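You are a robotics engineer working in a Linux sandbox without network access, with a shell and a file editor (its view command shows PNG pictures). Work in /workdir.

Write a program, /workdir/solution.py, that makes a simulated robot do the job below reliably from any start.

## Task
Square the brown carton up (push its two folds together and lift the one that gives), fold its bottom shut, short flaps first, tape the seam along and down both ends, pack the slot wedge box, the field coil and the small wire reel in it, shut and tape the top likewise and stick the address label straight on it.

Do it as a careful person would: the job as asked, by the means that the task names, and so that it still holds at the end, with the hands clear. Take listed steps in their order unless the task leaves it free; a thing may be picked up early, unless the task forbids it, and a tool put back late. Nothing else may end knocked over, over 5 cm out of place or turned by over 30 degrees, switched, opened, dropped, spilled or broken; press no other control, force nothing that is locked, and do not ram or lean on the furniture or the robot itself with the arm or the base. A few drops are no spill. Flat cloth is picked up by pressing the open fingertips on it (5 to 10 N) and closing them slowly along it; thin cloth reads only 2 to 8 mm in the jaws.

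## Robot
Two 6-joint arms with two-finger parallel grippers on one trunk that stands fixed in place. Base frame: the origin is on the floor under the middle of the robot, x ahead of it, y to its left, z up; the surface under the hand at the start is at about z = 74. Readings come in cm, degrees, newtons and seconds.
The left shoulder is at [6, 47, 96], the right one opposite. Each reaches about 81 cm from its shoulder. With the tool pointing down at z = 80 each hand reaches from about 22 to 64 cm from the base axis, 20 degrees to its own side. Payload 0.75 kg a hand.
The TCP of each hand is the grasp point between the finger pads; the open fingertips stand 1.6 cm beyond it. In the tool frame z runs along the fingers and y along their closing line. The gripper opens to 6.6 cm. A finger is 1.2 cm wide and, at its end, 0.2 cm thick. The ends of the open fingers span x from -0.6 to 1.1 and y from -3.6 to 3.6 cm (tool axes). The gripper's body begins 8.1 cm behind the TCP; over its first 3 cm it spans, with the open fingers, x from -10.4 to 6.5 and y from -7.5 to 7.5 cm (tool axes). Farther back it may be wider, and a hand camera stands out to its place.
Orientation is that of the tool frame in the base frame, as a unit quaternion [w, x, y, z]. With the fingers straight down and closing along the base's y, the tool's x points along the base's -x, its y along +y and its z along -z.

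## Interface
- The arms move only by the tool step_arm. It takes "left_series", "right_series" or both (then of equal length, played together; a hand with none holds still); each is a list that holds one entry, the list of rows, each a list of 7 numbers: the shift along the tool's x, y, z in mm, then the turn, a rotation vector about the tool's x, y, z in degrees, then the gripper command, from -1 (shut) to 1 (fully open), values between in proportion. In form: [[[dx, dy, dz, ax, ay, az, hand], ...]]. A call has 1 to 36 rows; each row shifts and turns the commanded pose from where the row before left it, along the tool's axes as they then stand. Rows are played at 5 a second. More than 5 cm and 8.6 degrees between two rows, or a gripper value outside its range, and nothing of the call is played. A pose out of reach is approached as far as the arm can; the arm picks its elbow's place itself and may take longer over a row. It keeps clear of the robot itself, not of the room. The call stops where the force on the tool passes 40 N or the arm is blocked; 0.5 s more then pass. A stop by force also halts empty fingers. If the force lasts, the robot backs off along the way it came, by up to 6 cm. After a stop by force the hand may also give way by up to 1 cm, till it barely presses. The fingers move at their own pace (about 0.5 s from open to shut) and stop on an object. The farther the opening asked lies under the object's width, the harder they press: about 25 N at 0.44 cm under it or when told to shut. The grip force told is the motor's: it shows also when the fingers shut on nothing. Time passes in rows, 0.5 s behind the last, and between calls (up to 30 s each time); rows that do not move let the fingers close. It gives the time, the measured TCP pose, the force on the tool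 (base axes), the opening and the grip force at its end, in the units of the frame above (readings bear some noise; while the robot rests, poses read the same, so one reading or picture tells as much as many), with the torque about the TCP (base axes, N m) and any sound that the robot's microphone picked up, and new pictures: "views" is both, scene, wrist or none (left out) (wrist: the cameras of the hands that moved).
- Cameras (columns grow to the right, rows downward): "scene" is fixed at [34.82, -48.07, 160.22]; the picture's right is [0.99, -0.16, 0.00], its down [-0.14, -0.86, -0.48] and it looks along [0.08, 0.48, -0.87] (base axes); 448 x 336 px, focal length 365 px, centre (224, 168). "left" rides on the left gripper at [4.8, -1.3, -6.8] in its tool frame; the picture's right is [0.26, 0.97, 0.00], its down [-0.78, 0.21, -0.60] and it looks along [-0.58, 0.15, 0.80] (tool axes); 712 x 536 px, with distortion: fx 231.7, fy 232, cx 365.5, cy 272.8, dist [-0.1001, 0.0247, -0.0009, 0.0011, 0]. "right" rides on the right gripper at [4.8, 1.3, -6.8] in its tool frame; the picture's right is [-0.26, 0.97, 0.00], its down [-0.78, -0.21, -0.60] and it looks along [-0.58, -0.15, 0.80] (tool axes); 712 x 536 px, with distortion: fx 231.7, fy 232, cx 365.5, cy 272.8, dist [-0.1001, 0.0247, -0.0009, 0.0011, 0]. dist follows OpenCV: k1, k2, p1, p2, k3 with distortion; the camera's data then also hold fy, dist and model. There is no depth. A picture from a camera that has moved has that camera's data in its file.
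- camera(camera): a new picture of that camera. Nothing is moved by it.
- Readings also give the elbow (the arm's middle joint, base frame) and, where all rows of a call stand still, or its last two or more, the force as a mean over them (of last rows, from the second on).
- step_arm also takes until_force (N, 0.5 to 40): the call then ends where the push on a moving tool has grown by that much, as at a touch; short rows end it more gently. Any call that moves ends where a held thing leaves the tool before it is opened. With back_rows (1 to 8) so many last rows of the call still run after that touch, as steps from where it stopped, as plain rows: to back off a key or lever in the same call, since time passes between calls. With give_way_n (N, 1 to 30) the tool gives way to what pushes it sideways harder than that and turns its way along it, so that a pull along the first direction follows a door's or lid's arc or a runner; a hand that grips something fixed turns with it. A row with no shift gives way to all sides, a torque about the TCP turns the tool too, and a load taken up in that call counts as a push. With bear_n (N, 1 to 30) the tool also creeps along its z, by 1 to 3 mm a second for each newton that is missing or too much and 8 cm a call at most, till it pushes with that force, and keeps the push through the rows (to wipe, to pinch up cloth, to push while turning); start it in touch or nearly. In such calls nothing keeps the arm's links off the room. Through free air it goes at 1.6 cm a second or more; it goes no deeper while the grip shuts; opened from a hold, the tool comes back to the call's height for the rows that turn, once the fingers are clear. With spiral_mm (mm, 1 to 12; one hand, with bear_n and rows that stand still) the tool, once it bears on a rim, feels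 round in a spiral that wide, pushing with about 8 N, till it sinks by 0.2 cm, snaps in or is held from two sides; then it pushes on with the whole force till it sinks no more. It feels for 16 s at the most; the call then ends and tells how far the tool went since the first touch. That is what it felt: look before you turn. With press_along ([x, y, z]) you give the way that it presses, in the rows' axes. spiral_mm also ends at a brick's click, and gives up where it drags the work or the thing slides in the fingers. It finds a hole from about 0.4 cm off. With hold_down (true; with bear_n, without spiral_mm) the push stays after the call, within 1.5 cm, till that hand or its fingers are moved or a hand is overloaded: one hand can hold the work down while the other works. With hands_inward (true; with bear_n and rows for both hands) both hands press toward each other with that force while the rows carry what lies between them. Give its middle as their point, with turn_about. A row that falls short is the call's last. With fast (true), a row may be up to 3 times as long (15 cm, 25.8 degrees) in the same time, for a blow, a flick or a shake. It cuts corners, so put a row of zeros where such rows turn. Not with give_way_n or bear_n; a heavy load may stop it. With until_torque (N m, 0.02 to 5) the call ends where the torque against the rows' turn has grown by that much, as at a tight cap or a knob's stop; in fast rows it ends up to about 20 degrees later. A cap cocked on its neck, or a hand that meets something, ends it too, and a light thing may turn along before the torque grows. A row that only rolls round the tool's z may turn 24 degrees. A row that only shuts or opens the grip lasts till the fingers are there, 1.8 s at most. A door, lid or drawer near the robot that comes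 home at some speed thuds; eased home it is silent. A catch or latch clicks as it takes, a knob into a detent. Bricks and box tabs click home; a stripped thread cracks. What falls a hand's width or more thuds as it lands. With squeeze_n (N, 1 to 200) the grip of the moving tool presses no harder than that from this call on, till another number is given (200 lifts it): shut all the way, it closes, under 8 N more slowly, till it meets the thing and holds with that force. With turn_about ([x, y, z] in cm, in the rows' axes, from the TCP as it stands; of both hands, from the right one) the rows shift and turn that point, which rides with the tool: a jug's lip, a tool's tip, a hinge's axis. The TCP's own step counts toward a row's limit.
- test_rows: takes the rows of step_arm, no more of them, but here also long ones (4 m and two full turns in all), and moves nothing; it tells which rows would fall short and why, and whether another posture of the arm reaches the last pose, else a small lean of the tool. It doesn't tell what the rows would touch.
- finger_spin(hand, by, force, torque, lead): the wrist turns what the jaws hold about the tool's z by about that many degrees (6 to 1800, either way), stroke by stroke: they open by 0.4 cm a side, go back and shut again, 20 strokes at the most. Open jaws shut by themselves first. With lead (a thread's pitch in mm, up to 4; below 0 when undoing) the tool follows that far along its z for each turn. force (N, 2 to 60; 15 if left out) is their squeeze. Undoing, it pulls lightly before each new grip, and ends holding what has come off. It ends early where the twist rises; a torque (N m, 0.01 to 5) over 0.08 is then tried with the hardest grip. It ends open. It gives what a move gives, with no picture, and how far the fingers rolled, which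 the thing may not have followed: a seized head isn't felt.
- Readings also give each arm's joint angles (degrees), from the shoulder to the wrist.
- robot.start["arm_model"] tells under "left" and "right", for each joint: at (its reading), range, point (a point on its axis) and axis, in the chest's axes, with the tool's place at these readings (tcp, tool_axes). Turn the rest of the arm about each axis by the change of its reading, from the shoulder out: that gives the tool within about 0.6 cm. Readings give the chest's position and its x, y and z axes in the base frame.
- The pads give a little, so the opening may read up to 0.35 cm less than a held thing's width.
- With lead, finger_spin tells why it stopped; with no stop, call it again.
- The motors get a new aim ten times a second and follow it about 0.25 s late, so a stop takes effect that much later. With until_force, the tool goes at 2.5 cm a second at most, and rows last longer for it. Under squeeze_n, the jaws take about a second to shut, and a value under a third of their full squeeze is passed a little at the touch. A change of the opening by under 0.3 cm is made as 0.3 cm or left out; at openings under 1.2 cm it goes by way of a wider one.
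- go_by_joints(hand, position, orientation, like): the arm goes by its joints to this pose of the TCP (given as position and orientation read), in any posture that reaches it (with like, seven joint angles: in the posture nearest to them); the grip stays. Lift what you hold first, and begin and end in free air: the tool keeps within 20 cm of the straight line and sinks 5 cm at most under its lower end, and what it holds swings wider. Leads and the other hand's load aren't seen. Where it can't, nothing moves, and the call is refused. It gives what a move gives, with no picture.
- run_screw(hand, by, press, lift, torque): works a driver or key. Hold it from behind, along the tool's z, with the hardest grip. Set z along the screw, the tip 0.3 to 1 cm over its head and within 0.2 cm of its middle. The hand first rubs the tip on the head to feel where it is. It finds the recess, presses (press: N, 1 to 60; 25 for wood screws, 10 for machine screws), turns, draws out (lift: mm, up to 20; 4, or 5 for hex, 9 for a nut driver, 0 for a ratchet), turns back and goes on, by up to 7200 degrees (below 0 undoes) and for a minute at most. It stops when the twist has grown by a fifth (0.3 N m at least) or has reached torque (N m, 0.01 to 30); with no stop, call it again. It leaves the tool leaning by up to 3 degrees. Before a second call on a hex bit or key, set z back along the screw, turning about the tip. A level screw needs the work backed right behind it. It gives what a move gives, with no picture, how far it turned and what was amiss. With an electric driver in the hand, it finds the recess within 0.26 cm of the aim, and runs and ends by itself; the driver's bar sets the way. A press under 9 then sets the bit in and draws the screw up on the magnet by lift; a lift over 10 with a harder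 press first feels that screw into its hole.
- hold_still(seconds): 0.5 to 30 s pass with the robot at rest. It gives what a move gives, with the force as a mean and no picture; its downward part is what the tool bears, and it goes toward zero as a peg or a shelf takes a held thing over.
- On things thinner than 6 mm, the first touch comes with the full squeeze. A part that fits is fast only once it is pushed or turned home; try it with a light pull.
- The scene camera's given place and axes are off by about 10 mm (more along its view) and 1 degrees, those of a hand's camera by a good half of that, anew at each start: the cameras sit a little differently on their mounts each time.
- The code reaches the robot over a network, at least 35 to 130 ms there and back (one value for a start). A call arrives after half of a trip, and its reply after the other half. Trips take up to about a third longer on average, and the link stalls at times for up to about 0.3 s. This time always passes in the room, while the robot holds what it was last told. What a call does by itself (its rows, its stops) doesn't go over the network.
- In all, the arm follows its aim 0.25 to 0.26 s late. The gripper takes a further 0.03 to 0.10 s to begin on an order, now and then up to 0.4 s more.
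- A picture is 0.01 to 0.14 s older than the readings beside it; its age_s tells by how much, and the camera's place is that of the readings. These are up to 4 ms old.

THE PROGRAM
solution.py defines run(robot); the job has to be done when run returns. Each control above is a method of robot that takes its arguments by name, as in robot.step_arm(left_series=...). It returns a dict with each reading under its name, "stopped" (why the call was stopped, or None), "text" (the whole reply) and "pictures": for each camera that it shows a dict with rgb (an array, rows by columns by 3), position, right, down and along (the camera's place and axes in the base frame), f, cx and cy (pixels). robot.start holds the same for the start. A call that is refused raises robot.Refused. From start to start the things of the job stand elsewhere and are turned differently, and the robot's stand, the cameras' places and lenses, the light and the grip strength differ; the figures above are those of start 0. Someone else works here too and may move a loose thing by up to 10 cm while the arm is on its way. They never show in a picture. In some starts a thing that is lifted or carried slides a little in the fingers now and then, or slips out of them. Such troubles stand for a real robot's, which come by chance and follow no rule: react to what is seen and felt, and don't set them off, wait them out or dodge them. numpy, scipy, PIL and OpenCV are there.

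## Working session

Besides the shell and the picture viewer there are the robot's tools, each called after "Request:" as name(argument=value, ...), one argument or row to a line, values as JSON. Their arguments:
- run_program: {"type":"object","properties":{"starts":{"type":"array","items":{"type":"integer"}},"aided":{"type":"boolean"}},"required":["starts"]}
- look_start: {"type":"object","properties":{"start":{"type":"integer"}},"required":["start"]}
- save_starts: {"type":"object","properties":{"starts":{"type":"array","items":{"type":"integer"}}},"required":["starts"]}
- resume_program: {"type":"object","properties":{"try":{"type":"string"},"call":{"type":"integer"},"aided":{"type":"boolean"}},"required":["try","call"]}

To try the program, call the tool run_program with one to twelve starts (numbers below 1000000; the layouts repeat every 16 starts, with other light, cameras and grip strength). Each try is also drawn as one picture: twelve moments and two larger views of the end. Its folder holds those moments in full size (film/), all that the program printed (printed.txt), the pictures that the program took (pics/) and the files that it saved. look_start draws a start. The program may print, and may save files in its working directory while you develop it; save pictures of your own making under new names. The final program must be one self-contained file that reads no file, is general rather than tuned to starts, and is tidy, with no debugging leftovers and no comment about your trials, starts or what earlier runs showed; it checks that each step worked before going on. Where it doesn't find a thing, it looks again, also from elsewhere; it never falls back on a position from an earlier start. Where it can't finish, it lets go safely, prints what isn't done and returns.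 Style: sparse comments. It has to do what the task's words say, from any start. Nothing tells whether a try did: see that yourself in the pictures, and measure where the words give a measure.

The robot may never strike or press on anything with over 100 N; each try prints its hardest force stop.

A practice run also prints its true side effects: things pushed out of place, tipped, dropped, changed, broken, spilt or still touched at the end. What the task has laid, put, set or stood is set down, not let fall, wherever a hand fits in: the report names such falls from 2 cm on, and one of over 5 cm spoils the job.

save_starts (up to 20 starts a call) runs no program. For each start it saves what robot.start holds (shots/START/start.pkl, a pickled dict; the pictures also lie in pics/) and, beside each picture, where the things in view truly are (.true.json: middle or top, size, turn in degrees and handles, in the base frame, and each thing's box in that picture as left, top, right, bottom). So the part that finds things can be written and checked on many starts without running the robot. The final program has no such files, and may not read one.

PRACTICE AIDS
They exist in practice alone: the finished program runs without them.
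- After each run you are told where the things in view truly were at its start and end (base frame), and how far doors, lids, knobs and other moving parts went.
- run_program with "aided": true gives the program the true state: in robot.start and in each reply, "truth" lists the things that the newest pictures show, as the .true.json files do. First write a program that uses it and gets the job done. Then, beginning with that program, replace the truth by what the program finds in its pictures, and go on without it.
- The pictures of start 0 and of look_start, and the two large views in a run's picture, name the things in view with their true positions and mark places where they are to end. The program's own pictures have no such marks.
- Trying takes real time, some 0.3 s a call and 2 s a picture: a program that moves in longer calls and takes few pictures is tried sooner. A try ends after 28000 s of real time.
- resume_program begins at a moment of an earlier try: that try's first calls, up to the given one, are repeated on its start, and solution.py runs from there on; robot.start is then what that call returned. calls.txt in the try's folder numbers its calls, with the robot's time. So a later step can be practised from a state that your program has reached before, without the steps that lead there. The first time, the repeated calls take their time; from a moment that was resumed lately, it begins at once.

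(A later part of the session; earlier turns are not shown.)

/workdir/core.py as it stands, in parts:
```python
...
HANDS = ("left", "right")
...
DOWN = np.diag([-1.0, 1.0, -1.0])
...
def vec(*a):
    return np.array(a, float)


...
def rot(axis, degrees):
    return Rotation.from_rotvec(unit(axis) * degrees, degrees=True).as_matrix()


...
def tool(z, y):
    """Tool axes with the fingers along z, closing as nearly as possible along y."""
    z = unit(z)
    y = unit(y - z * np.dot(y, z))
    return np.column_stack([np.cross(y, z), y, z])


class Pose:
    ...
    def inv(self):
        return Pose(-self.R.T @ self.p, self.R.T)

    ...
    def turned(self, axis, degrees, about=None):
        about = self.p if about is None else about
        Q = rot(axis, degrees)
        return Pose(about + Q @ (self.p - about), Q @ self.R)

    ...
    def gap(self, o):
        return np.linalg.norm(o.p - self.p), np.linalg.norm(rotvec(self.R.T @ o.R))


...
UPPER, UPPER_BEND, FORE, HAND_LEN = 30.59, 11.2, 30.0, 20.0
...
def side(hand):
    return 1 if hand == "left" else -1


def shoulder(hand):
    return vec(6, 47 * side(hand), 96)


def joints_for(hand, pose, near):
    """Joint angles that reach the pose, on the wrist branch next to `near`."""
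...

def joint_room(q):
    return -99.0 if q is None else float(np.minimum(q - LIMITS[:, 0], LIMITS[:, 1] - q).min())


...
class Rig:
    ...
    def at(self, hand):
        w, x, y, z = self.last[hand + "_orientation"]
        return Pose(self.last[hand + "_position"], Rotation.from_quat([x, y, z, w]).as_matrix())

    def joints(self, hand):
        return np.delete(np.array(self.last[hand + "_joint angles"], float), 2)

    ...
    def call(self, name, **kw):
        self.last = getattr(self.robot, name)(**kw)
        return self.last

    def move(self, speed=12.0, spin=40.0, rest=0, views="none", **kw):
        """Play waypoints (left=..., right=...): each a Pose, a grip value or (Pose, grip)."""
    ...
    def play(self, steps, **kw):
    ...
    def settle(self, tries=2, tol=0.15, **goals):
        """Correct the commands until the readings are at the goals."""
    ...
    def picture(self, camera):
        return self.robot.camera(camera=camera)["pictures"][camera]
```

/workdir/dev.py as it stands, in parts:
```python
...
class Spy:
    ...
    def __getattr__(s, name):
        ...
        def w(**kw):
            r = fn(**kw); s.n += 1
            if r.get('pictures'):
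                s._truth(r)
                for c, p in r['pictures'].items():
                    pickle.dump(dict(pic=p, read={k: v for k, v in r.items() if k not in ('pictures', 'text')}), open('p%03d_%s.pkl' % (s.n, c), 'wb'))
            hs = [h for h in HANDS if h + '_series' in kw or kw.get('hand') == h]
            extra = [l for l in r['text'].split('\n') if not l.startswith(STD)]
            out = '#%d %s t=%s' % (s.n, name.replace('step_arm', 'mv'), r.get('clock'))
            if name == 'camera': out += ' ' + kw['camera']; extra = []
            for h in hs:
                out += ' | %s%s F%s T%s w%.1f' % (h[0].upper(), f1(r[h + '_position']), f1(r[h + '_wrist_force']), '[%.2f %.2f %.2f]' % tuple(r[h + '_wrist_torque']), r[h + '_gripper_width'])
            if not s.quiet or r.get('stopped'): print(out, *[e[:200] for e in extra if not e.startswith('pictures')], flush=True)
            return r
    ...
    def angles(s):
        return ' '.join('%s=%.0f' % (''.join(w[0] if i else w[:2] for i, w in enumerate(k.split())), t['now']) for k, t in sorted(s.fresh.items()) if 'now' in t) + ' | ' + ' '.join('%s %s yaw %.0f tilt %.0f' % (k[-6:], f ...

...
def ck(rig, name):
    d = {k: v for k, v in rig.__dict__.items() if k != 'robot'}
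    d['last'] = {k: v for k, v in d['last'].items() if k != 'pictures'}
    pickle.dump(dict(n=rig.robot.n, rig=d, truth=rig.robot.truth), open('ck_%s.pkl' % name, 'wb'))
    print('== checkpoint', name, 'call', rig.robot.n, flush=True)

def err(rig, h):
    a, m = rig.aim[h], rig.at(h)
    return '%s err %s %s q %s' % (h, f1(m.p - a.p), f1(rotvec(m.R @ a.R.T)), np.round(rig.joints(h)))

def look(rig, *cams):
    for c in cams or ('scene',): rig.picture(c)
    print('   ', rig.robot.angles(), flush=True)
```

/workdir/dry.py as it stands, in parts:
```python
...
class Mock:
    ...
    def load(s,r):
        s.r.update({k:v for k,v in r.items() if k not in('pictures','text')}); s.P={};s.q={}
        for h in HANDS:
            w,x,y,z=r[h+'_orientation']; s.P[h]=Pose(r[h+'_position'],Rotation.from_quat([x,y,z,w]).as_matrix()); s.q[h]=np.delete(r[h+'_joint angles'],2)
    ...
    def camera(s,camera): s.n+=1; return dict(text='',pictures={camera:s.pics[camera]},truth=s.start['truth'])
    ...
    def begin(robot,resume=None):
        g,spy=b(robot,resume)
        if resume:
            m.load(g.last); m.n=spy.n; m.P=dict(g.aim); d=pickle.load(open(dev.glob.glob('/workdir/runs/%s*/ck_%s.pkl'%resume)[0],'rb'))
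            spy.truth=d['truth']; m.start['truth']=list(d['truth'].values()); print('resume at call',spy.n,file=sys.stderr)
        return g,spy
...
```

View /workdir/tmp/a.png

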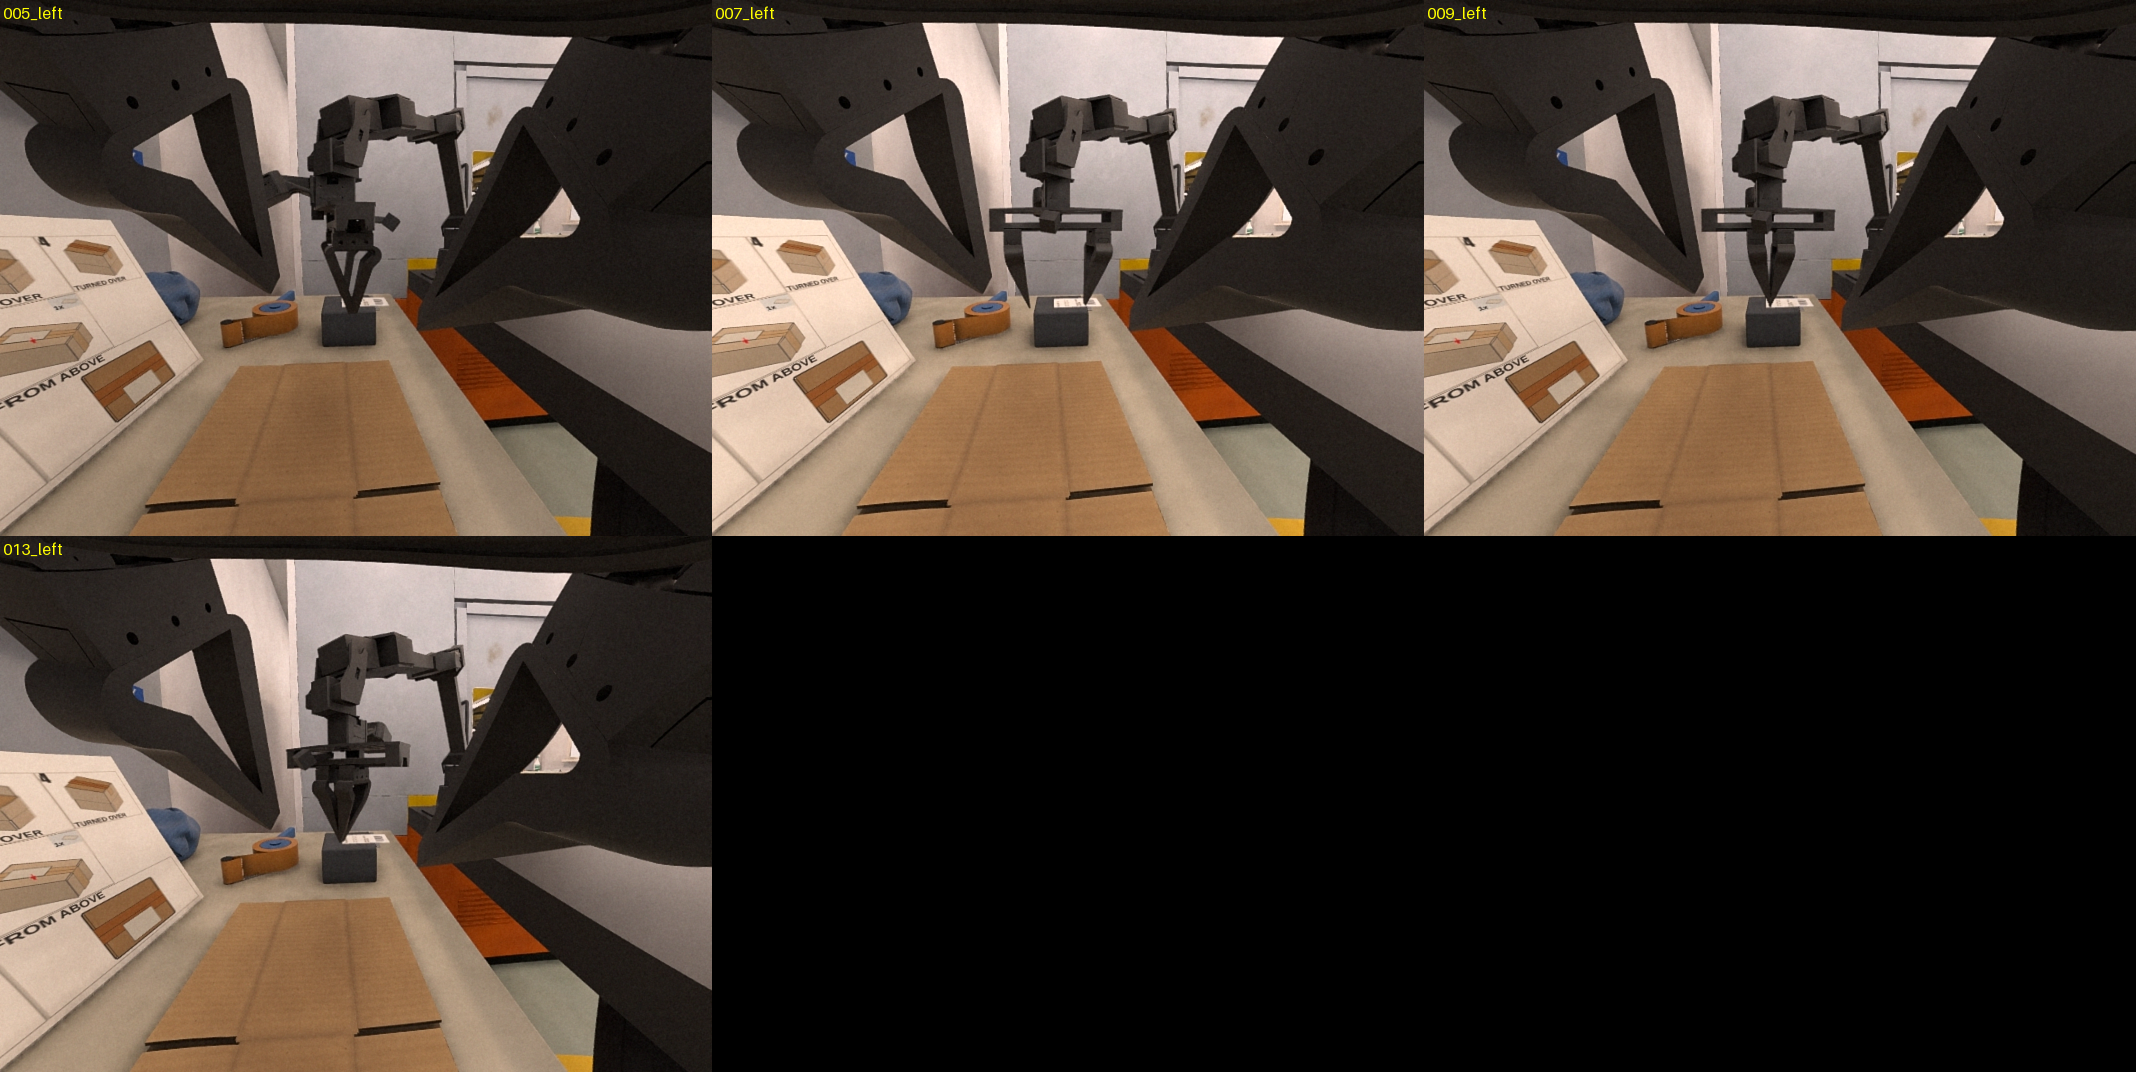

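```bash
cd /workdir; python3 - <<'EOF'
s=open('dev.py').read()
s=s.replace("if not s.quiet or r.get('stopped'): print(out, *[e[:200] for e in extra if not e.startswith('pictures')], flush=True)","extra = [e[:230] for e in extra if not e.startswith('pictures')]\n            if not s.quiet or extra: print(out, *extra, flush=True)")
open('dev.py','w').write(s)
s=open('core.py').read()
s+='''

# ---------------------------------------------------------------- cameras

class View:
    """One picture with its lens and place."""

    def __init__(self, pic):
        self.rgb = np.asarray(pic["rgb"])
        U, _, V = np.linalg.svd(np.column_stack([pic["right"], pic["down"], pic["along"]]))
        self.pose = Pose(pic["position"], U @ V)
        self.K = np.array([[pic["f"], 0, pic["cx"]], [0, pic.get("fy", pic["f"]), pic["cy"]], [0, 0, 1.0]])
        self.dist = np.array(pic.get("dist", np.zeros(5)), float)

    def project(self, points):
        c = self.pose.inv() @ points
        depth = np.maximum(c[..., 2], 1e-3)
        x, y = c[..., 0] / depth, c[..., 1] / depth
        k1, k2, p1, p2, k3 = self.dist
        r = np.minimum(x * x + y * y, 9.0)
        s = 1 + r * (k1 + r * (k2 + r * k3))
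        xd = x * s + 2 * p1 * x * y + p2 * (r + 2 * x * x)
        yd = y * s + p1 * (r + 2 * y * y) + 2 * p2 * x * y
        return np.stack([self.K[0, 2] + self.K[0, 0] * xd, self.K[1, 2] + self.K[1, 1] * yd], -1)

    def rays(self, pixels):
        pixels = np.asarray(pixels, float)
        xy = cv2.undistortPointsIter(pixels.reshape(-1, 1, 2), self.K, self.dist, None, None,
                                     (cv2.TERM_CRITERIA_COUNT, 25, 0)).reshape(-1, 2)
        d = np.column_stack([xy, np.ones(len(xy))]) @ self.pose.R.T
        return (d / np.linalg.norm(d, axis=1, keepdims=True)).reshape(pixels.shape[:-1] + (3,))

    def on_level(self, pixels, z):
        d = self.rays(pixels)
        return self.pose.p + d * ((z - self.pose.p[2]) / d[..., 2:])

    def sample(self, points, image=None):
        uv = np.clip(self.project(points), -1e4, 1e4).astype(np.float32)
        return cv2.remap(self.rgb if image is None else image, uv[..., 0], uv[..., 1], cv2.INTER_LINEAR)
'''
open('core.py','w').write(s)
s=open('dev.py').read()
s+='''
def loadpic(run, n):
    f = glob.glob('/workdir/runs/%03d_*/p%03d_*.pkl' % (run, n))[0]
    d = pickle.load(open(f, 'rb')); return View(d['pic']), d['read']
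def readpose(r, h):
    w, x, y, z = r[h + '_orientation']; return Pose(r[h + '_position'], Rotation.from_quat([x, y, z, w]).as_matrix())
def plane(view, o, a, b, ra, rb, sc, gamma=1, step=2):
    """picture resampled on the plane o + a*s + b*t, with a grid"""
    S, T = np.meshgrid(np.arange(ra[0], ra[1], 1 / sc), np.arange(rb[0], rb[1], 1 / sc))
    im = view.sample(o + S[..., None] * a + T[..., None] * b)
    im = np.ascontiguousarray((255 * (im / 255.) ** gamma).astype(np.uint8))
    ov = im.copy()
    for s in range(int(np.ceil(ra[0] / step)) * step, int(ra[1]), step):
        x = int((s - ra[0]) * sc); cv2.line(ov, (x, 0), (x, 9999), (0, 255, 0), 1); cv2.putText(im, str(s), (x + 2, 12), 0, .4, (255, 255, 0))
    for t in range(int(np.ceil(rb[0] / step)) * step, int(rb[1]), step):
        y = int((t - rb[0]) * sc); cv2.line(ov, (0, y), (9999, y), (0, 255, 0), 1); cv2.putText(im, str(t), (0, y - 2), 0, .4, (255, 255, 0))
    return np.where(ov.sum(2, keepdims=True) == 255, (im * .7 + ov * .3), im).astype(np.uint8)
def show(ims, cols=None, name='a'):
    cols = cols or len(ims); h = max(i.shape[0] for i in ims); w = max(i.shape[1] for i in ims)
    G = np.zeros((h * ((len(ims) + cols - 1) // cols), w * cols, 3), np.uint8)
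    for k, i in enumerate(ims): G[h * (k // cols):h * (k // cols) + i.shape[0], w * (k % cols):w * (k % cols) + i.shape[1]] = i if i.ndim == 3 else i[..., None]
    cv2.imwrite('/workdir/tmp/%s.png' % name, G[..., ::-1])
'''
open('dev.py','w').write(s)
EOF
python3 -c "
from dev import *
ims=[]
for n,ax in ((5,0),(7,1),(9,1)):
    v,r=loadpic(8,n); P=readpose(r,'right')
    ims.append(plane(v,P.p+(P.R[:,1]*3.3 if n==5 else 0),P.R[:,ax],P.R[:,2],(-12,10),(-24,4),26,.5))
show(ims)"
```

```text
Traceback (most recent call last):
  File "<string>", line 5, in <module>
    v,r=loadpic(8,n); P=readpose(r,'right')
                        ~~~~~~~~^^^^^^^^^^^
  File "/workdir/dev.py", line 67, in readpose
    w, x, y, z = r[h + '_orientation']; return Pose(r[h + '_position'], Rotation.from_quat([x, y, z, w]).as_matrix())
                 ~^^^^^^^^^^^^^^^^^^^^
KeyError: 'right_orientation'
```

View /workdir/tmp/a.png

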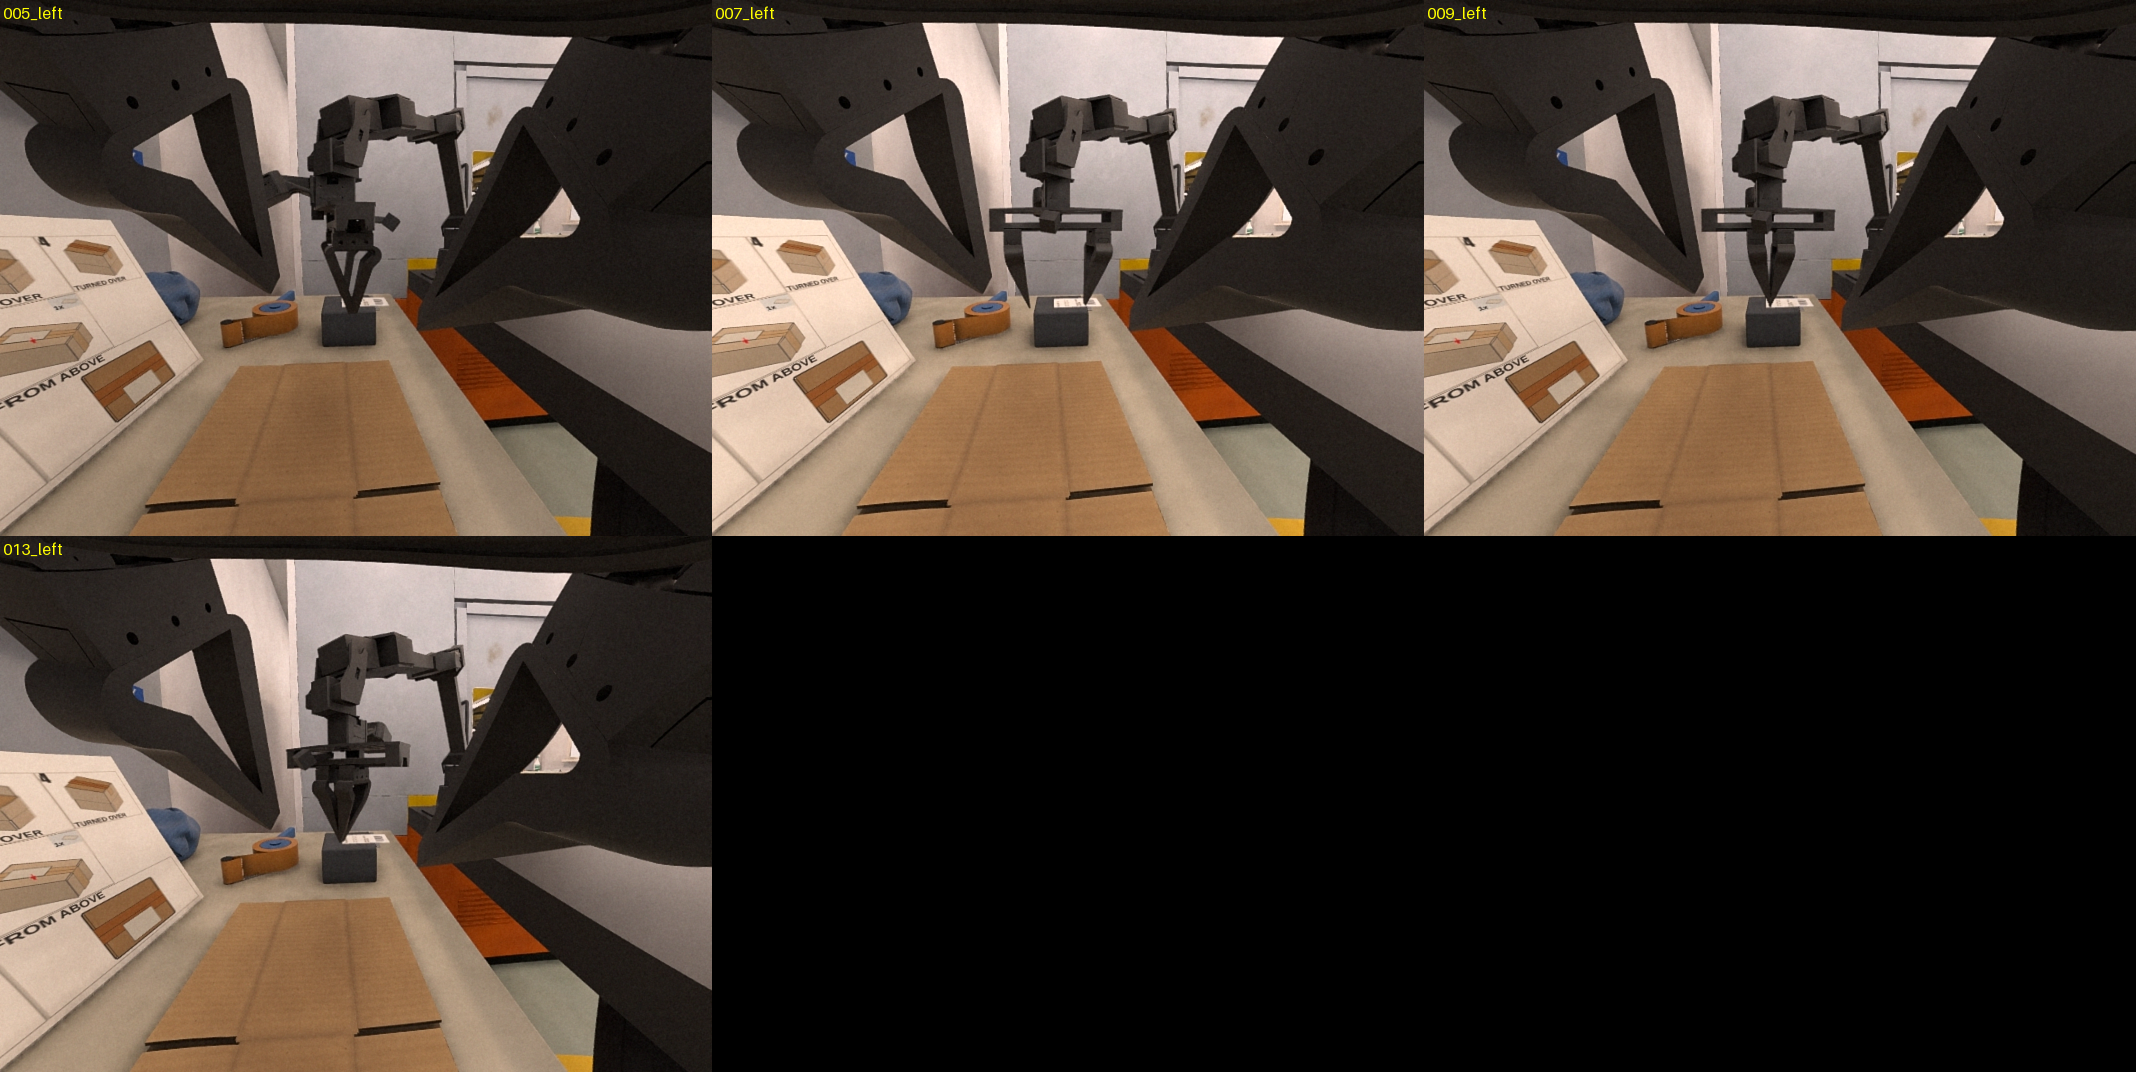

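```bash
cd /workdir; rm tmp/a.png; python3 - <<'EOF'
s=open('dev.py').read()
s=s.replace("r = fn(**kw); s.n += 1\n","r = fn(**kw); s.n += 1\n            s.reads = {**s.__dict__.get('reads', {}), **{k: v for k, v in r.items() if k not in ('pictures', 'text')}}\n")
s=s.replace("read={k: v for k, v in r.items() if k not in ('pictures', 'text')}), open","read=s.reads), open")
open('dev.py','w').write(s)
EOF
python3 -c "
from dev import *
ims=[]
R=Pose([40,-10,90],DOWN)
for n,ax,P in ((5,0,R),(7,1,R.turned(Z,-90)),(9,1,R.turned(Z,-90))):
    v,r=loadpic(8,n)
    ims.append(plane(v,P.p+(P.R[:,1]*3.3 if n==5 else 0),P.R[:,ax],P.R[:,2],(-12,10),(-24,4),22,.5))
show(ims)"
```

```text
(no output)
```

View /workdir/tmp/a.png

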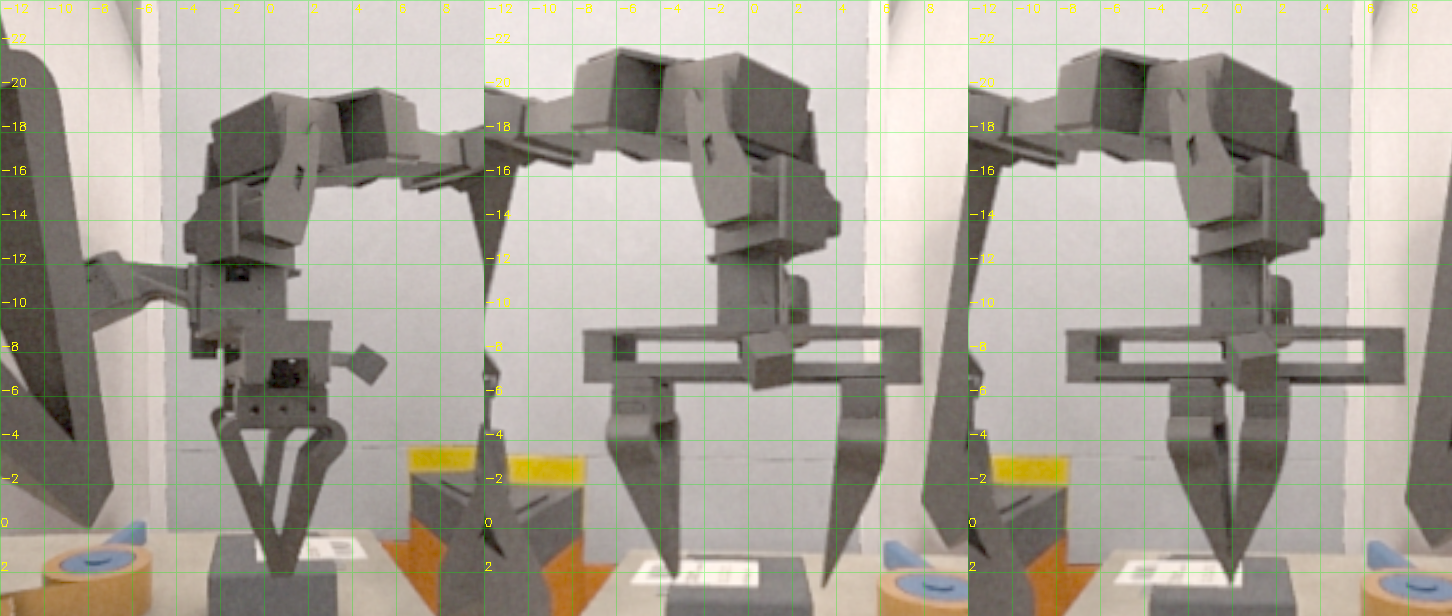

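```bash
cd /workdir
sed -i "s/'%s=%.0f' % (''/'%s=%.4g' % (''/" dev.py
cat > exp.py <<'EOF'
from dev import *
def tipat(p,R,off=(0,0,1.6)): return Pose(p-R@vec(*off),R)
def run(robot):
    g,spy=begin(robot)
    spy.quiet=True
    g.move(left=(Pose([35,35,102],DOWN),-1.),right=(Pose([40,-25,100],DOWN),-1.),speed=20)
    look(g)
    T=spy.truth
    yaw=T['brown carton']['yaw']; u=rot(Z,yaw)@X   # toward the right fold
    v=rot(Z,90)@u
    c=vec(*T['brown carton']['centre']); c[2]=74
    lf=c-10.5*u; rf=c+25.3*u
    RL=tool(rot(v,-28)@-Z,-u); RR=tool(rot(v,28)@-Z,-u)
    L=tipat(lf-1.2*u+1.0*Z,RL); R=tipat(rf+1.2*u+1.0*Z,RR)
    g.move(left=[L+10*Z,L+Z],right=[R+10*Z,R+Z])
    g.settle(left=L,right=R)
    spy.quiet=False
    for h in HANDS:
        g.move(**{h:g.aim[h]-2.5*Z},speed=1,until_force=6); print(err(g,h))
    ck(g,'a')
    zl,zr=g.at('left').p[2],g.at('right').p[2]
    L.p[2]=zl+.1; R.p[2]=zr+0.8
    g.move(left=g.aim['left']+.5*Z,right=g.aim['right']+1*Z); g.settle(left=L,right=R,tol=.08,tries=3)
    for k in range(5):
        d=1.0 if k==0 else .5
        g.move(left=g.aim['left']+d*u,right=g.aim['right']-d*u,speed=2); look(g)
    look(g,'left','right')
EOF
python3 dry.py 8
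```

```text
dry ok: calls 20 rows 60
```

Request:
run_program(
  starts=[8],
  aided=true,
)

```text
start 8: the program ran to its end; ended at 17 s after 22 calls; force stops 0; side effects: pk carton left is still touched; picture: runs/009_start8/film.png
truly, at the start (base frame, cm): brown carton middle [46.4, 6.7, 74.2], turned -86.0 degrees; slot wedge box middle [42.7, 32.4, 76.1], turned -86.0 degrees; brown carton inside top [42.0, 6.4, 81.8], turned -86.0 degrees; field coil middle [51.3, 37.8, 76.2], turned -86.0 degrees; small wire reel middle [52.0, 28.0, 76.5], turned -86.0 degrees; address label middle [35.3, -33.2, 81.5], turned -82.0 degrees; packing board middle [47.5, 32.7, 74.3], turned -86.0 degrees; brown carton back bottom flap middle [38.6, -8.8, 75.1], turned to 0.0 degrees (shut 90.0, open 0.0); brown carton back wall middle [47.5, -8.2, 75.1], turned to 178.0 degrees (shut 90.0, open 0.0); brown carton front bottom flap middle [37.6, 6.1, 74.2], turned to 0.0 degrees (shut 90.0, open 0.0); brown carton left bottom flap middle [37.8, 9.2, 74.8], turned to 0.0 degrees (shut 90.0, open 0.0); brown carton left wall middle [46.2, 9.8, 74.8], turned to 2.0 degrees (shut 90.0, open 0.0); label feeder middle [38.6, -32.7, 77.7], turned -82.0 degrees; brown carton back top flap middle [56.4, -7.6, 75.1], turned to 0.0 degrees (shut 90.0, open 0.0); brown carton left top flap middle [54.7, 10.4, 74.8], turned to 0.0 degrees (shut 90.0, open 0.0); brown carton front top flap middle [55.3, 7.4, 74.2], turned to 0.0 degrees (shut 90.0, open 0.0)
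truly, at the end (base frame, cm): brown carton middle [46.8, 4.5, 74.5], turned -87.0 degrees; slot wedge box middle [42.7, 32.4, 76.1], turned -86.0 degrees; brown carton inside top [42.4, 4.0, 82.1], turned -87.0 degrees; field coil middle [51.3, 37.8, 76.2], turned -86.0 degrees; small wire reel middle [52.0, 28.0, 76.5], turned -86.0 degrees; address label middle [35.3, -33.2, 81.5], turned -82.0 degrees; brown carton back wall middle [47.7, -10.5, 75.0], turned to 178.0 degrees (shut 90.0, open 0.0); brown carton left wall middle [46.7, 7.5, 75.2], turned to 2.0 degrees (shut 90.0, open 0.0); brown carton back bottom flap middle [38.8, -11.0, 75.0], turned to 0.0 degrees (shut 90.0, open 0.0); brown carton left bottom flap middle [38.2, 7.0, 75.2], turned to 0.0 degrees (shut 90.0, open 0.0); brown carton back top flap middle [56.5, -10.0, 75.0], turned to 0.0 degrees (shut 90.0, open 0.0); brown carton left top flap middle [55.2, 7.9, 75.2], turned to 0.0 degrees (shut 90.0, open 0.0); brown carton front bottom flap middle [38.0, 4.0, 74.5], turned to 0.0 degrees (shut 90.0, open 0.0); brown carton front top flap middle [55.7, 5.0, 74.5], turned to 0.0 degrees (shut 90.0, open 0.0); packing board middle [47.5, 32.7, 74.3], turned -86.0 degrees; label feeder middle [38.6, -32.7, 77.7], turned -82.0 degrees
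truly, parts that move: brown carton back bottom flap turns from 90 (shut) to 0 (open) degrees: 0 at the start, 0 to 0 on the way, 0 at the end; brown carton back wall turns from 90 (shut) to 0 (open) degrees: 178 at the start, 178 to 178 on the way, 178 at the end; brown carton front bottom flap turns from 90 (shut) to 0 (open) degrees: 0 at the start, 0 to 0 on the way, 0 at the end; brown carton left bottom flap turns from 90 (shut) to 0 (open) degrees: 0 at the start, 0 to 0 on the way, 0 at the end; brown carton left wall turns from 90 (shut) to 0 (open) degrees: 2 at the start, 2 to 2 on the way, 2 at the end; brown carton back top flap turns from 90 (shut) to 0 (open) degrees: 0 at the start, 0 to 0 on the way, 0 at the end; brown carton left top flap turns from 90 (shut) to 0 (open) degrees: 0 at the start, 0 to 0 on the way, 0 at the end; brown carton front top flap turns from 90 (shut) to 0 (open) degrees: 0 at the start, 0 to 0 on the way, 0 at the end
 74.2] yaw -86 tilt 0 pe gun [56.9 -39.2 76.9] yaw 92 tilt 0
#6 mv t=8.2 | L[45.5 19.2 76.0] F[-1.7 -0.1 -1.0] T[-0.04 -0.23 0.22] w0.0 stopped in row 4 (left hand): the force on the tool changed by as much as was asked; the commanded pose now lies on the row's line, as far along as the tool got
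left err [0.0 0.0 0.0] [0.0 0.0 0.0] q [ 25.  38. 100.  45.  36.  -6.]
#7 mv t=9.5 | R[48.3 -20.6 76.2] F[0.7 0.7 -1.2] T[0.04 -0.09 -0.08] w0.0 stopped in row 4 (right hand): the force on the tool changed by as much as was asked; the commanded pose now lies on the row's line, as far along as the tool got
right err [0.0 0.0 0.0] [0.0 0.0 0.0] q [ 22.  42.  92.  39.  44. -10.]
== checkpoint a call 7
#8 mv t=10.3 | L[45.4 19.2 76.0] F[2.2 -1.0 -6.2] T[0.04 -0.20 0.14] w0.0 | R[48.0 -20.7 76.2] F[3.6 1.4 -8.0] T[0.04 -0.28 -0.21] w0.0
#9 mv t=11.0 | L[45.4 19.2 76.0] F[4.8 -2.0 -4.3] T[0.06 0.20 -0.16] w0.0 | R[48.3 -20.6 77.0] F[3.9 1.8 -7.7] T[-0.08 -0.29 -0.14] w0.0
#10 mv t=11.8 | L[45.5 19.1 76.1] F[7.9 -2.9 -6.9] T[0.04 0.19 -0.20] w0.0
#11 mv t=12.9 | L[45.5 18.4 76.3] F[-4.5 4.0 -1.6] T[-0.08 0.27 -0.06] w0.0 | R[48.2 -19.8 77.3] F[-1.9 -1.7 -4.3] T[0.07 0.06 -0.05] w0.0
#12 camera t=None scene
    babf=0 batf=0 baw=178 frbf=0 frtf=0 lebf=0 letf=0 lew=2 | carton [46.5 6.7 74.2] yaw -86 tilt 0
#13 mv t=13.9 | L[45.6 17.6 76.7] F[-6.5 3.8 1.9] T[-0.09 0.18 -0.07] w0.0 | R[47.9 -19.0 77.4] F[-4.1 -1.3 -1.9] T[-0.03 0.20 0.14] w0.0
#14 camera t=None scene
    babf=0 batf=0 baw=178 frbf=0 frtf=0 lebf=0 letf=0 lew=2 | carton [46.6 6.0 74.4] yaw -86 tilt 1
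#15 mv t=15.0 | L[46.0 17.2 76.9] F[-9.3 5.6 2.6] T[-0.03 -0.18 0.16] w0.0 | R[48.2 -18.5 77.8] F[-7.2 -3.7 -1.2] T[0.08 0.13 0.04] w0.0
#16 camera t=None scene
    babf=0 batf=0 baw=178 frbf=0 frtf=0 lebf=0 letf=0 lew=2 | carton [46.8 5.4 74.5] yaw -87 tilt 2
#17 mv t=16.0 | L[45.9 16.6 76.9] F[-9.5 5.3 3.8] T[-0.08 -0.05 0.11] w0.0 | R[48.1 -18.0 77.9] F[-7.2 -3.8 1.6] T[0.03 0.28 0.12] w0.0
#18 camera t=None scene
    babf=0 batf=0 baw=178 frbf=0 frtf=0 lebf=0 letf=0 lew=2 | carton [46.8 4.9 74.5] yaw -87 tilt 2
#19 mv t=17.0 | L[46.0 16.2 76.9] F[-9.9 5.7 3.4] T[-0.04 -0.17 0.22] w0.0 | R[48.2 -17.4 78.2] F[-9.6 -5.4 3.4] T[0.09 0.21 0.12] w0.0
#20 camera t=None scene
    babf=0 batf=0 baw=178 frbf=0 frtf=0 lebf=0 letf=0 lew=2 | carton [46.8 4.5 74.5] yaw -87 tilt 2
#21 camera t=None left
#22 camera t=None right
    babf=0 batf=0 baw=178 frbf=0 frtf=0 lebf=0 letf=0 lew=2 | carton [46.8 4.5 74.5] yaw -87 tilt 2
```

```bash
cd /workdir; python3 - <<'EOF'
s=open('core.py').read()
s=s.replace('''def joint_room(q):''','''def arm_frames(hand, q):
    """Tool pose, and each joint's axis and a point on it."""
    s = -side(hand)
    R1 = rot(Z, s * q[0])
    elbow = shoulder(hand) + UPPER * (R1 @ rot(Y, q[1] + UPPER_BEND))[:, 2]
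    R3 = R1 @ rot(Y, q[1] + q[2])
    wrist = elbow + FORE * R3[:, 2]
    R5 = R3 @ rot(Z, s * q[3]) @ rot(Y, q[4])
    axes = np.array([s * Z, R1[:, 1], R1[:, 1], s * R3[:, 2], R5[:, 1], s * R5[:, 2]])
    points = np.array([shoulder(hand), shoulder(hand), elbow, wrist, wrist, wrist])
    return Pose(wrist + HAND_LEN * R5[:, 2], R5 @ rot(Z, s * q[5])), axes, points


def joint_room(q):''')
open('core.py','w').write(s)
EOF
cat > exp.py <<'EOF'
from dev import *
def run(robot):
    g,spy=begin(robot); spy.quiet=True
    rng=np.random.default_rng(int(g.last['left_position'][0]*100))
    g.move(left=Pose([35,32,102],DOWN),right=Pose([35,-32,102],DOWN),speed=20)
    log=[]
    q={h:joints_for(h,g.aim[h],g.joints(h)) for h in HANDS}
    for it in range(70):
        steps={}; n=int(rng.integers(3,9)); q0=dict(q)
        for h in HANDS:
            while 1:
                amp=rng.choice([0.15,1,1,1])
                qn=q[h]+rng.uniform(-1,1,6)*vec(2.5,3,3,4,4,4)*n*amp
                P=[arm_frames(h,q[h]+(qn-q[h])*(k+1)/n)[0] for k in range(n)]
                p=P[-1].p
                if joint_room(qn)>10 and 20<qn[4]<105 and abs(qn[3])<90 and 30<p[0]<54 and 17<p[1]*side(h)<45 and 92<p[2]<112 and P[-1].R[2,2]<0 and all(a.gap(b)[0]<4.8 and a.gap(b)[1]<8.3 for a,b in zip([g.aim[h]]+P,P)): break
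            steps[h]=[(x,1.) for x in P]; q[h]=qn
        r=g.play(steps)
        e=dict(q0=q0,q=dict(q),n=n,r={k:v for k,v in r.items() if k!='pictures'})
        if it%5==0:
            r=g.call('hold_still',seconds=1.5); e['r2']={k:v for k,v in r.items() if k!='pictures'}
        if it%3==0: g.picture('left'); g.picture('right')
        log.append(e)
    pickle.dump(log,open('id.pkl','wb'))
EOF
python3 dry.py 8
```

```text
dry ok: calls 133 rows 381
```

Request:
run_program(
  starts=[8,1,3],
)

```text
start 8: the simulator could not run this start; take another

start 1: the simulator could not run this start; take another

start 3: the program ran to its end; ended at 150 s after 133 calls; force stops 0; side effects: none; picture: runs/010_start3/film.png
truly, at the start (base frame, cm): brown carton middle [46.5, 6.7, 74.2], turned -94.0 degrees; slot wedge box middle [43.7, 32.4, 76.1], turned -95.0 degrees; brown carton inside top [42.0, 7.0, 81.8], turned -94.0 degrees; field coil middle [53.1, 36.3, 76.2], turned -95.0 degrees; small wire reel middle [52.2, 26.6, 76.5], turned -95.0 degrees; address label middle [33.7, -32.3, 81.5], turned -100.0 degrees; packing board middle [48.5, 31.9, 74.3], turned -95.0 degrees; brown carton left bottom flap middle [38.2, 10.3, 74.8], turned to 0.0 degrees (shut 90.0, open 0.0); brown carton left wall middle [46.7, 9.7, 74.8], turned to 2.0 degrees (shut 90.0, open 0.0); brown carton back bottom flap middle [36.6, -7.6, 75.1], turned to 0.0 degrees (shut 90.0, open 0.0); brown carton left top flap middle [55.2, 9.2, 74.8], turned to 0.0 degrees (shut 90.0, open 0.0); brown carton front bottom flap middle [37.6, 7.3, 74.2], turned to 0.0 degrees (shut 90.0, open 0.0); brown carton back wall middle [45.5, -8.2, 75.1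], turned to 178.0 degrees (shut 90.0, open 0.0); brown carton front top flap middle [55.4, 6.1, 74.2], turned to 0.0 degrees (shut 90.0, open 0.0); label feeder middle [37.0, -32.9, 77.7], turned -100.0 degrees; brown carton back top flap middle [54.3, -8.8, 75.1], turned to 0.0 degrees (shut 90.0, open 0.0)
truly, at the end (base frame, cm): slot wedge box middle [43.7, 32.4, 76.1], turned -95.0 degrees; field coil middle [53.1, 36.3, 76.2], turned -95.0 degrees; small wire reel middle [52.2, 26.6, 76.5], turned -95.0 degrees; address label middle [33.7, -32.3, 81.5], turned -100.0 degrees; label feeder middle [37.0, -32.9, 77.7], turned -100.0 degrees; packing board middle [48.5, 31.9, 74.3], turned -95.0 degrees; brown carton right bottom flap middle [36.8, -10.6, 74.4], turned to -0.0 degrees (shut 90.0, open 0.0); brown carton back bottom flap middle [36.6, -7.6, 75.1], turned to 0.0 degrees (shut 90.0, open 0.0); brown carton right wall middle [45.2, -11.2, 74.4], turned to 2.0 degrees (shut 90.0, open 0.0); blue tape gun middle [56.0, -41.0, 76.9], turned 80.0 degrees; brown carton back wall middle [45.5, -8.2, 75.1], turned to 178.0 degrees (shut 90.0, open 0.0); brown carton left wall middle [46.7, 9.7, 74.8], turned to 2.0 degrees (shut 90.0, open 0.0); brown carton left bottom flap middle [38.2, 10.3, 74.8], turned to 0.0 degrees (shut 90.0, open 0.0); brown carton left top flap middle [55.2, 9.2, 74.8], turned to 0.0 degrees (shut 90.0, open 0.0); brown carton right top flap middle [53.7, -11.8, 74.4], turned to -0.0 degrees (shut 90.0, open 0.0); brown carton front bottom flap middle [37.6, 7.3, 74.2], turned to 0.0 degrees (shut 90.0, open 0.0)
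truly, parts that move: brown carton left bottom flap turns from 90 (shut) to 0 (open) degrees: 0 at the start, 0 to 0 on the way, 0 at the end; brown carton left wall turns from 90 (shut) to 0 (open) degrees: 2 at the start, 2 to 2 on the way, 2 at the end; brown carton back bottom flap turns from 90 (shut) to 0 (open) degrees: 0 at the start, 0 to 0 on the way, 0 at the end; brown carton left top flap turns from 90 (shut) to 0 (open) degrees: 0 at the start, 0 to 0 on the way, 0 at the end; brown carton front bottom flap turns from 90 (shut) to 0 (open) degrees: 0 at the start, 0 to 0 on the way, 0 at the end; brown carton back wall turns from 90 (shut) to 0 (open) degrees: 178 at the start, 178 to 178 on the way, 178 at the end; brown carton front top flap turns from 90 (shut) to 0 (open) degrees: 0 at the start, 0 to 0 on the way, 0 at the end; brown carton back top flap turns from 90 (shut) to 0 (open) degrees: 0 at the start, 0 to 0 on the way, 0 at the end
```

```bash
cd /workdir; ls runs; cat > tmp/idan.py <<'EOF'
from dev import *
log=pickle.load(open(glob.glob('/workdir/runs/010*/id.pkl')[0],'rb'))
np.set_printoptions(precision=2)
ims=[]
for h in HANDS:
    D=[];E=[];TAU=[];Q=[];E2=[]
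    for e in log:
        r=e['r']; qm=np.delete(r[h+'_joint angles'],2)
        P,ax,pt=arm_frames(h,qm)
        F=np.array(r[h+'_wrist_force']);T=np.array(r[h+'_wrist_torque'])
        tau=np.array([a@(np.cross((P.p-p)/100,F)+T) for a,p in zip(ax,pt)])
        D.append(e['q'][h]-e['q0'][h]);E.append(qm-e['q'][h]);TAU.append(tau);Q.append(qm)
        if 'r2' in e: E2.append(np.delete(e['r2'][h+'_joint angles'],2)-qm)
    D,E,TAU,Q,E2=map(np.array,(D,E,TAU,Q,E2))
    print(h,'creep',abs(E2).mean(0))
    for j in range(6):
        big=abs(D[:,j])>3
        A=np.c_[np.sign(D[big,j]),np.ones(big.sum())]
        c=np.linalg.lstsq(A,E[big,j],rcond=None)[0]; t=np.linalg.lstsq(A,TAU[big,j],rcond=None)[0]
        k=np.polyfit(E[:,j],TAU[:,j],1)
        print(j,'err band,off',c,'res %.2f'%np.std(E[big,j]-A@c),'tau',t,'res %.2f'%np.std(TAU[big,j]-A@t),'k',k,'res %.2f'%np.std(TAU[:,j]-np.polyval(k,E[:,j])))
        im=np.full((200,260,3),255,np.uint8); cv2.line(im,(130,0),(130,200),(0,0,0)); cv2.line(im,(0,100),(260,100),(0,0,0))
        for d,e in zip(D[:,j],E[:,j]): cv2.circle(im,(int(130+d*6),int(100-e*60)),2,(255,0,0),-1)
        ims.append(im)
show(ims,6)
EOF
PYTHONPATH=. python3 tmp/idan.py
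```

```text
002_start11
003_start0
004_start10
005_start10
006_start10
007_start10
008_start10
009_start8
010_start1
010_start3
010_start8Traceback (most recent call last):
  File "/workdir/tmp/idan.py", line 1, in <module>
    from dev import *
  File "/workdir/dev.py", line 5, in <module>
    from core import *
  File "/workdir/core.py", line 2, in <module>
    import cv2
ModuleNotFoundError: No module named 'cv2'
```

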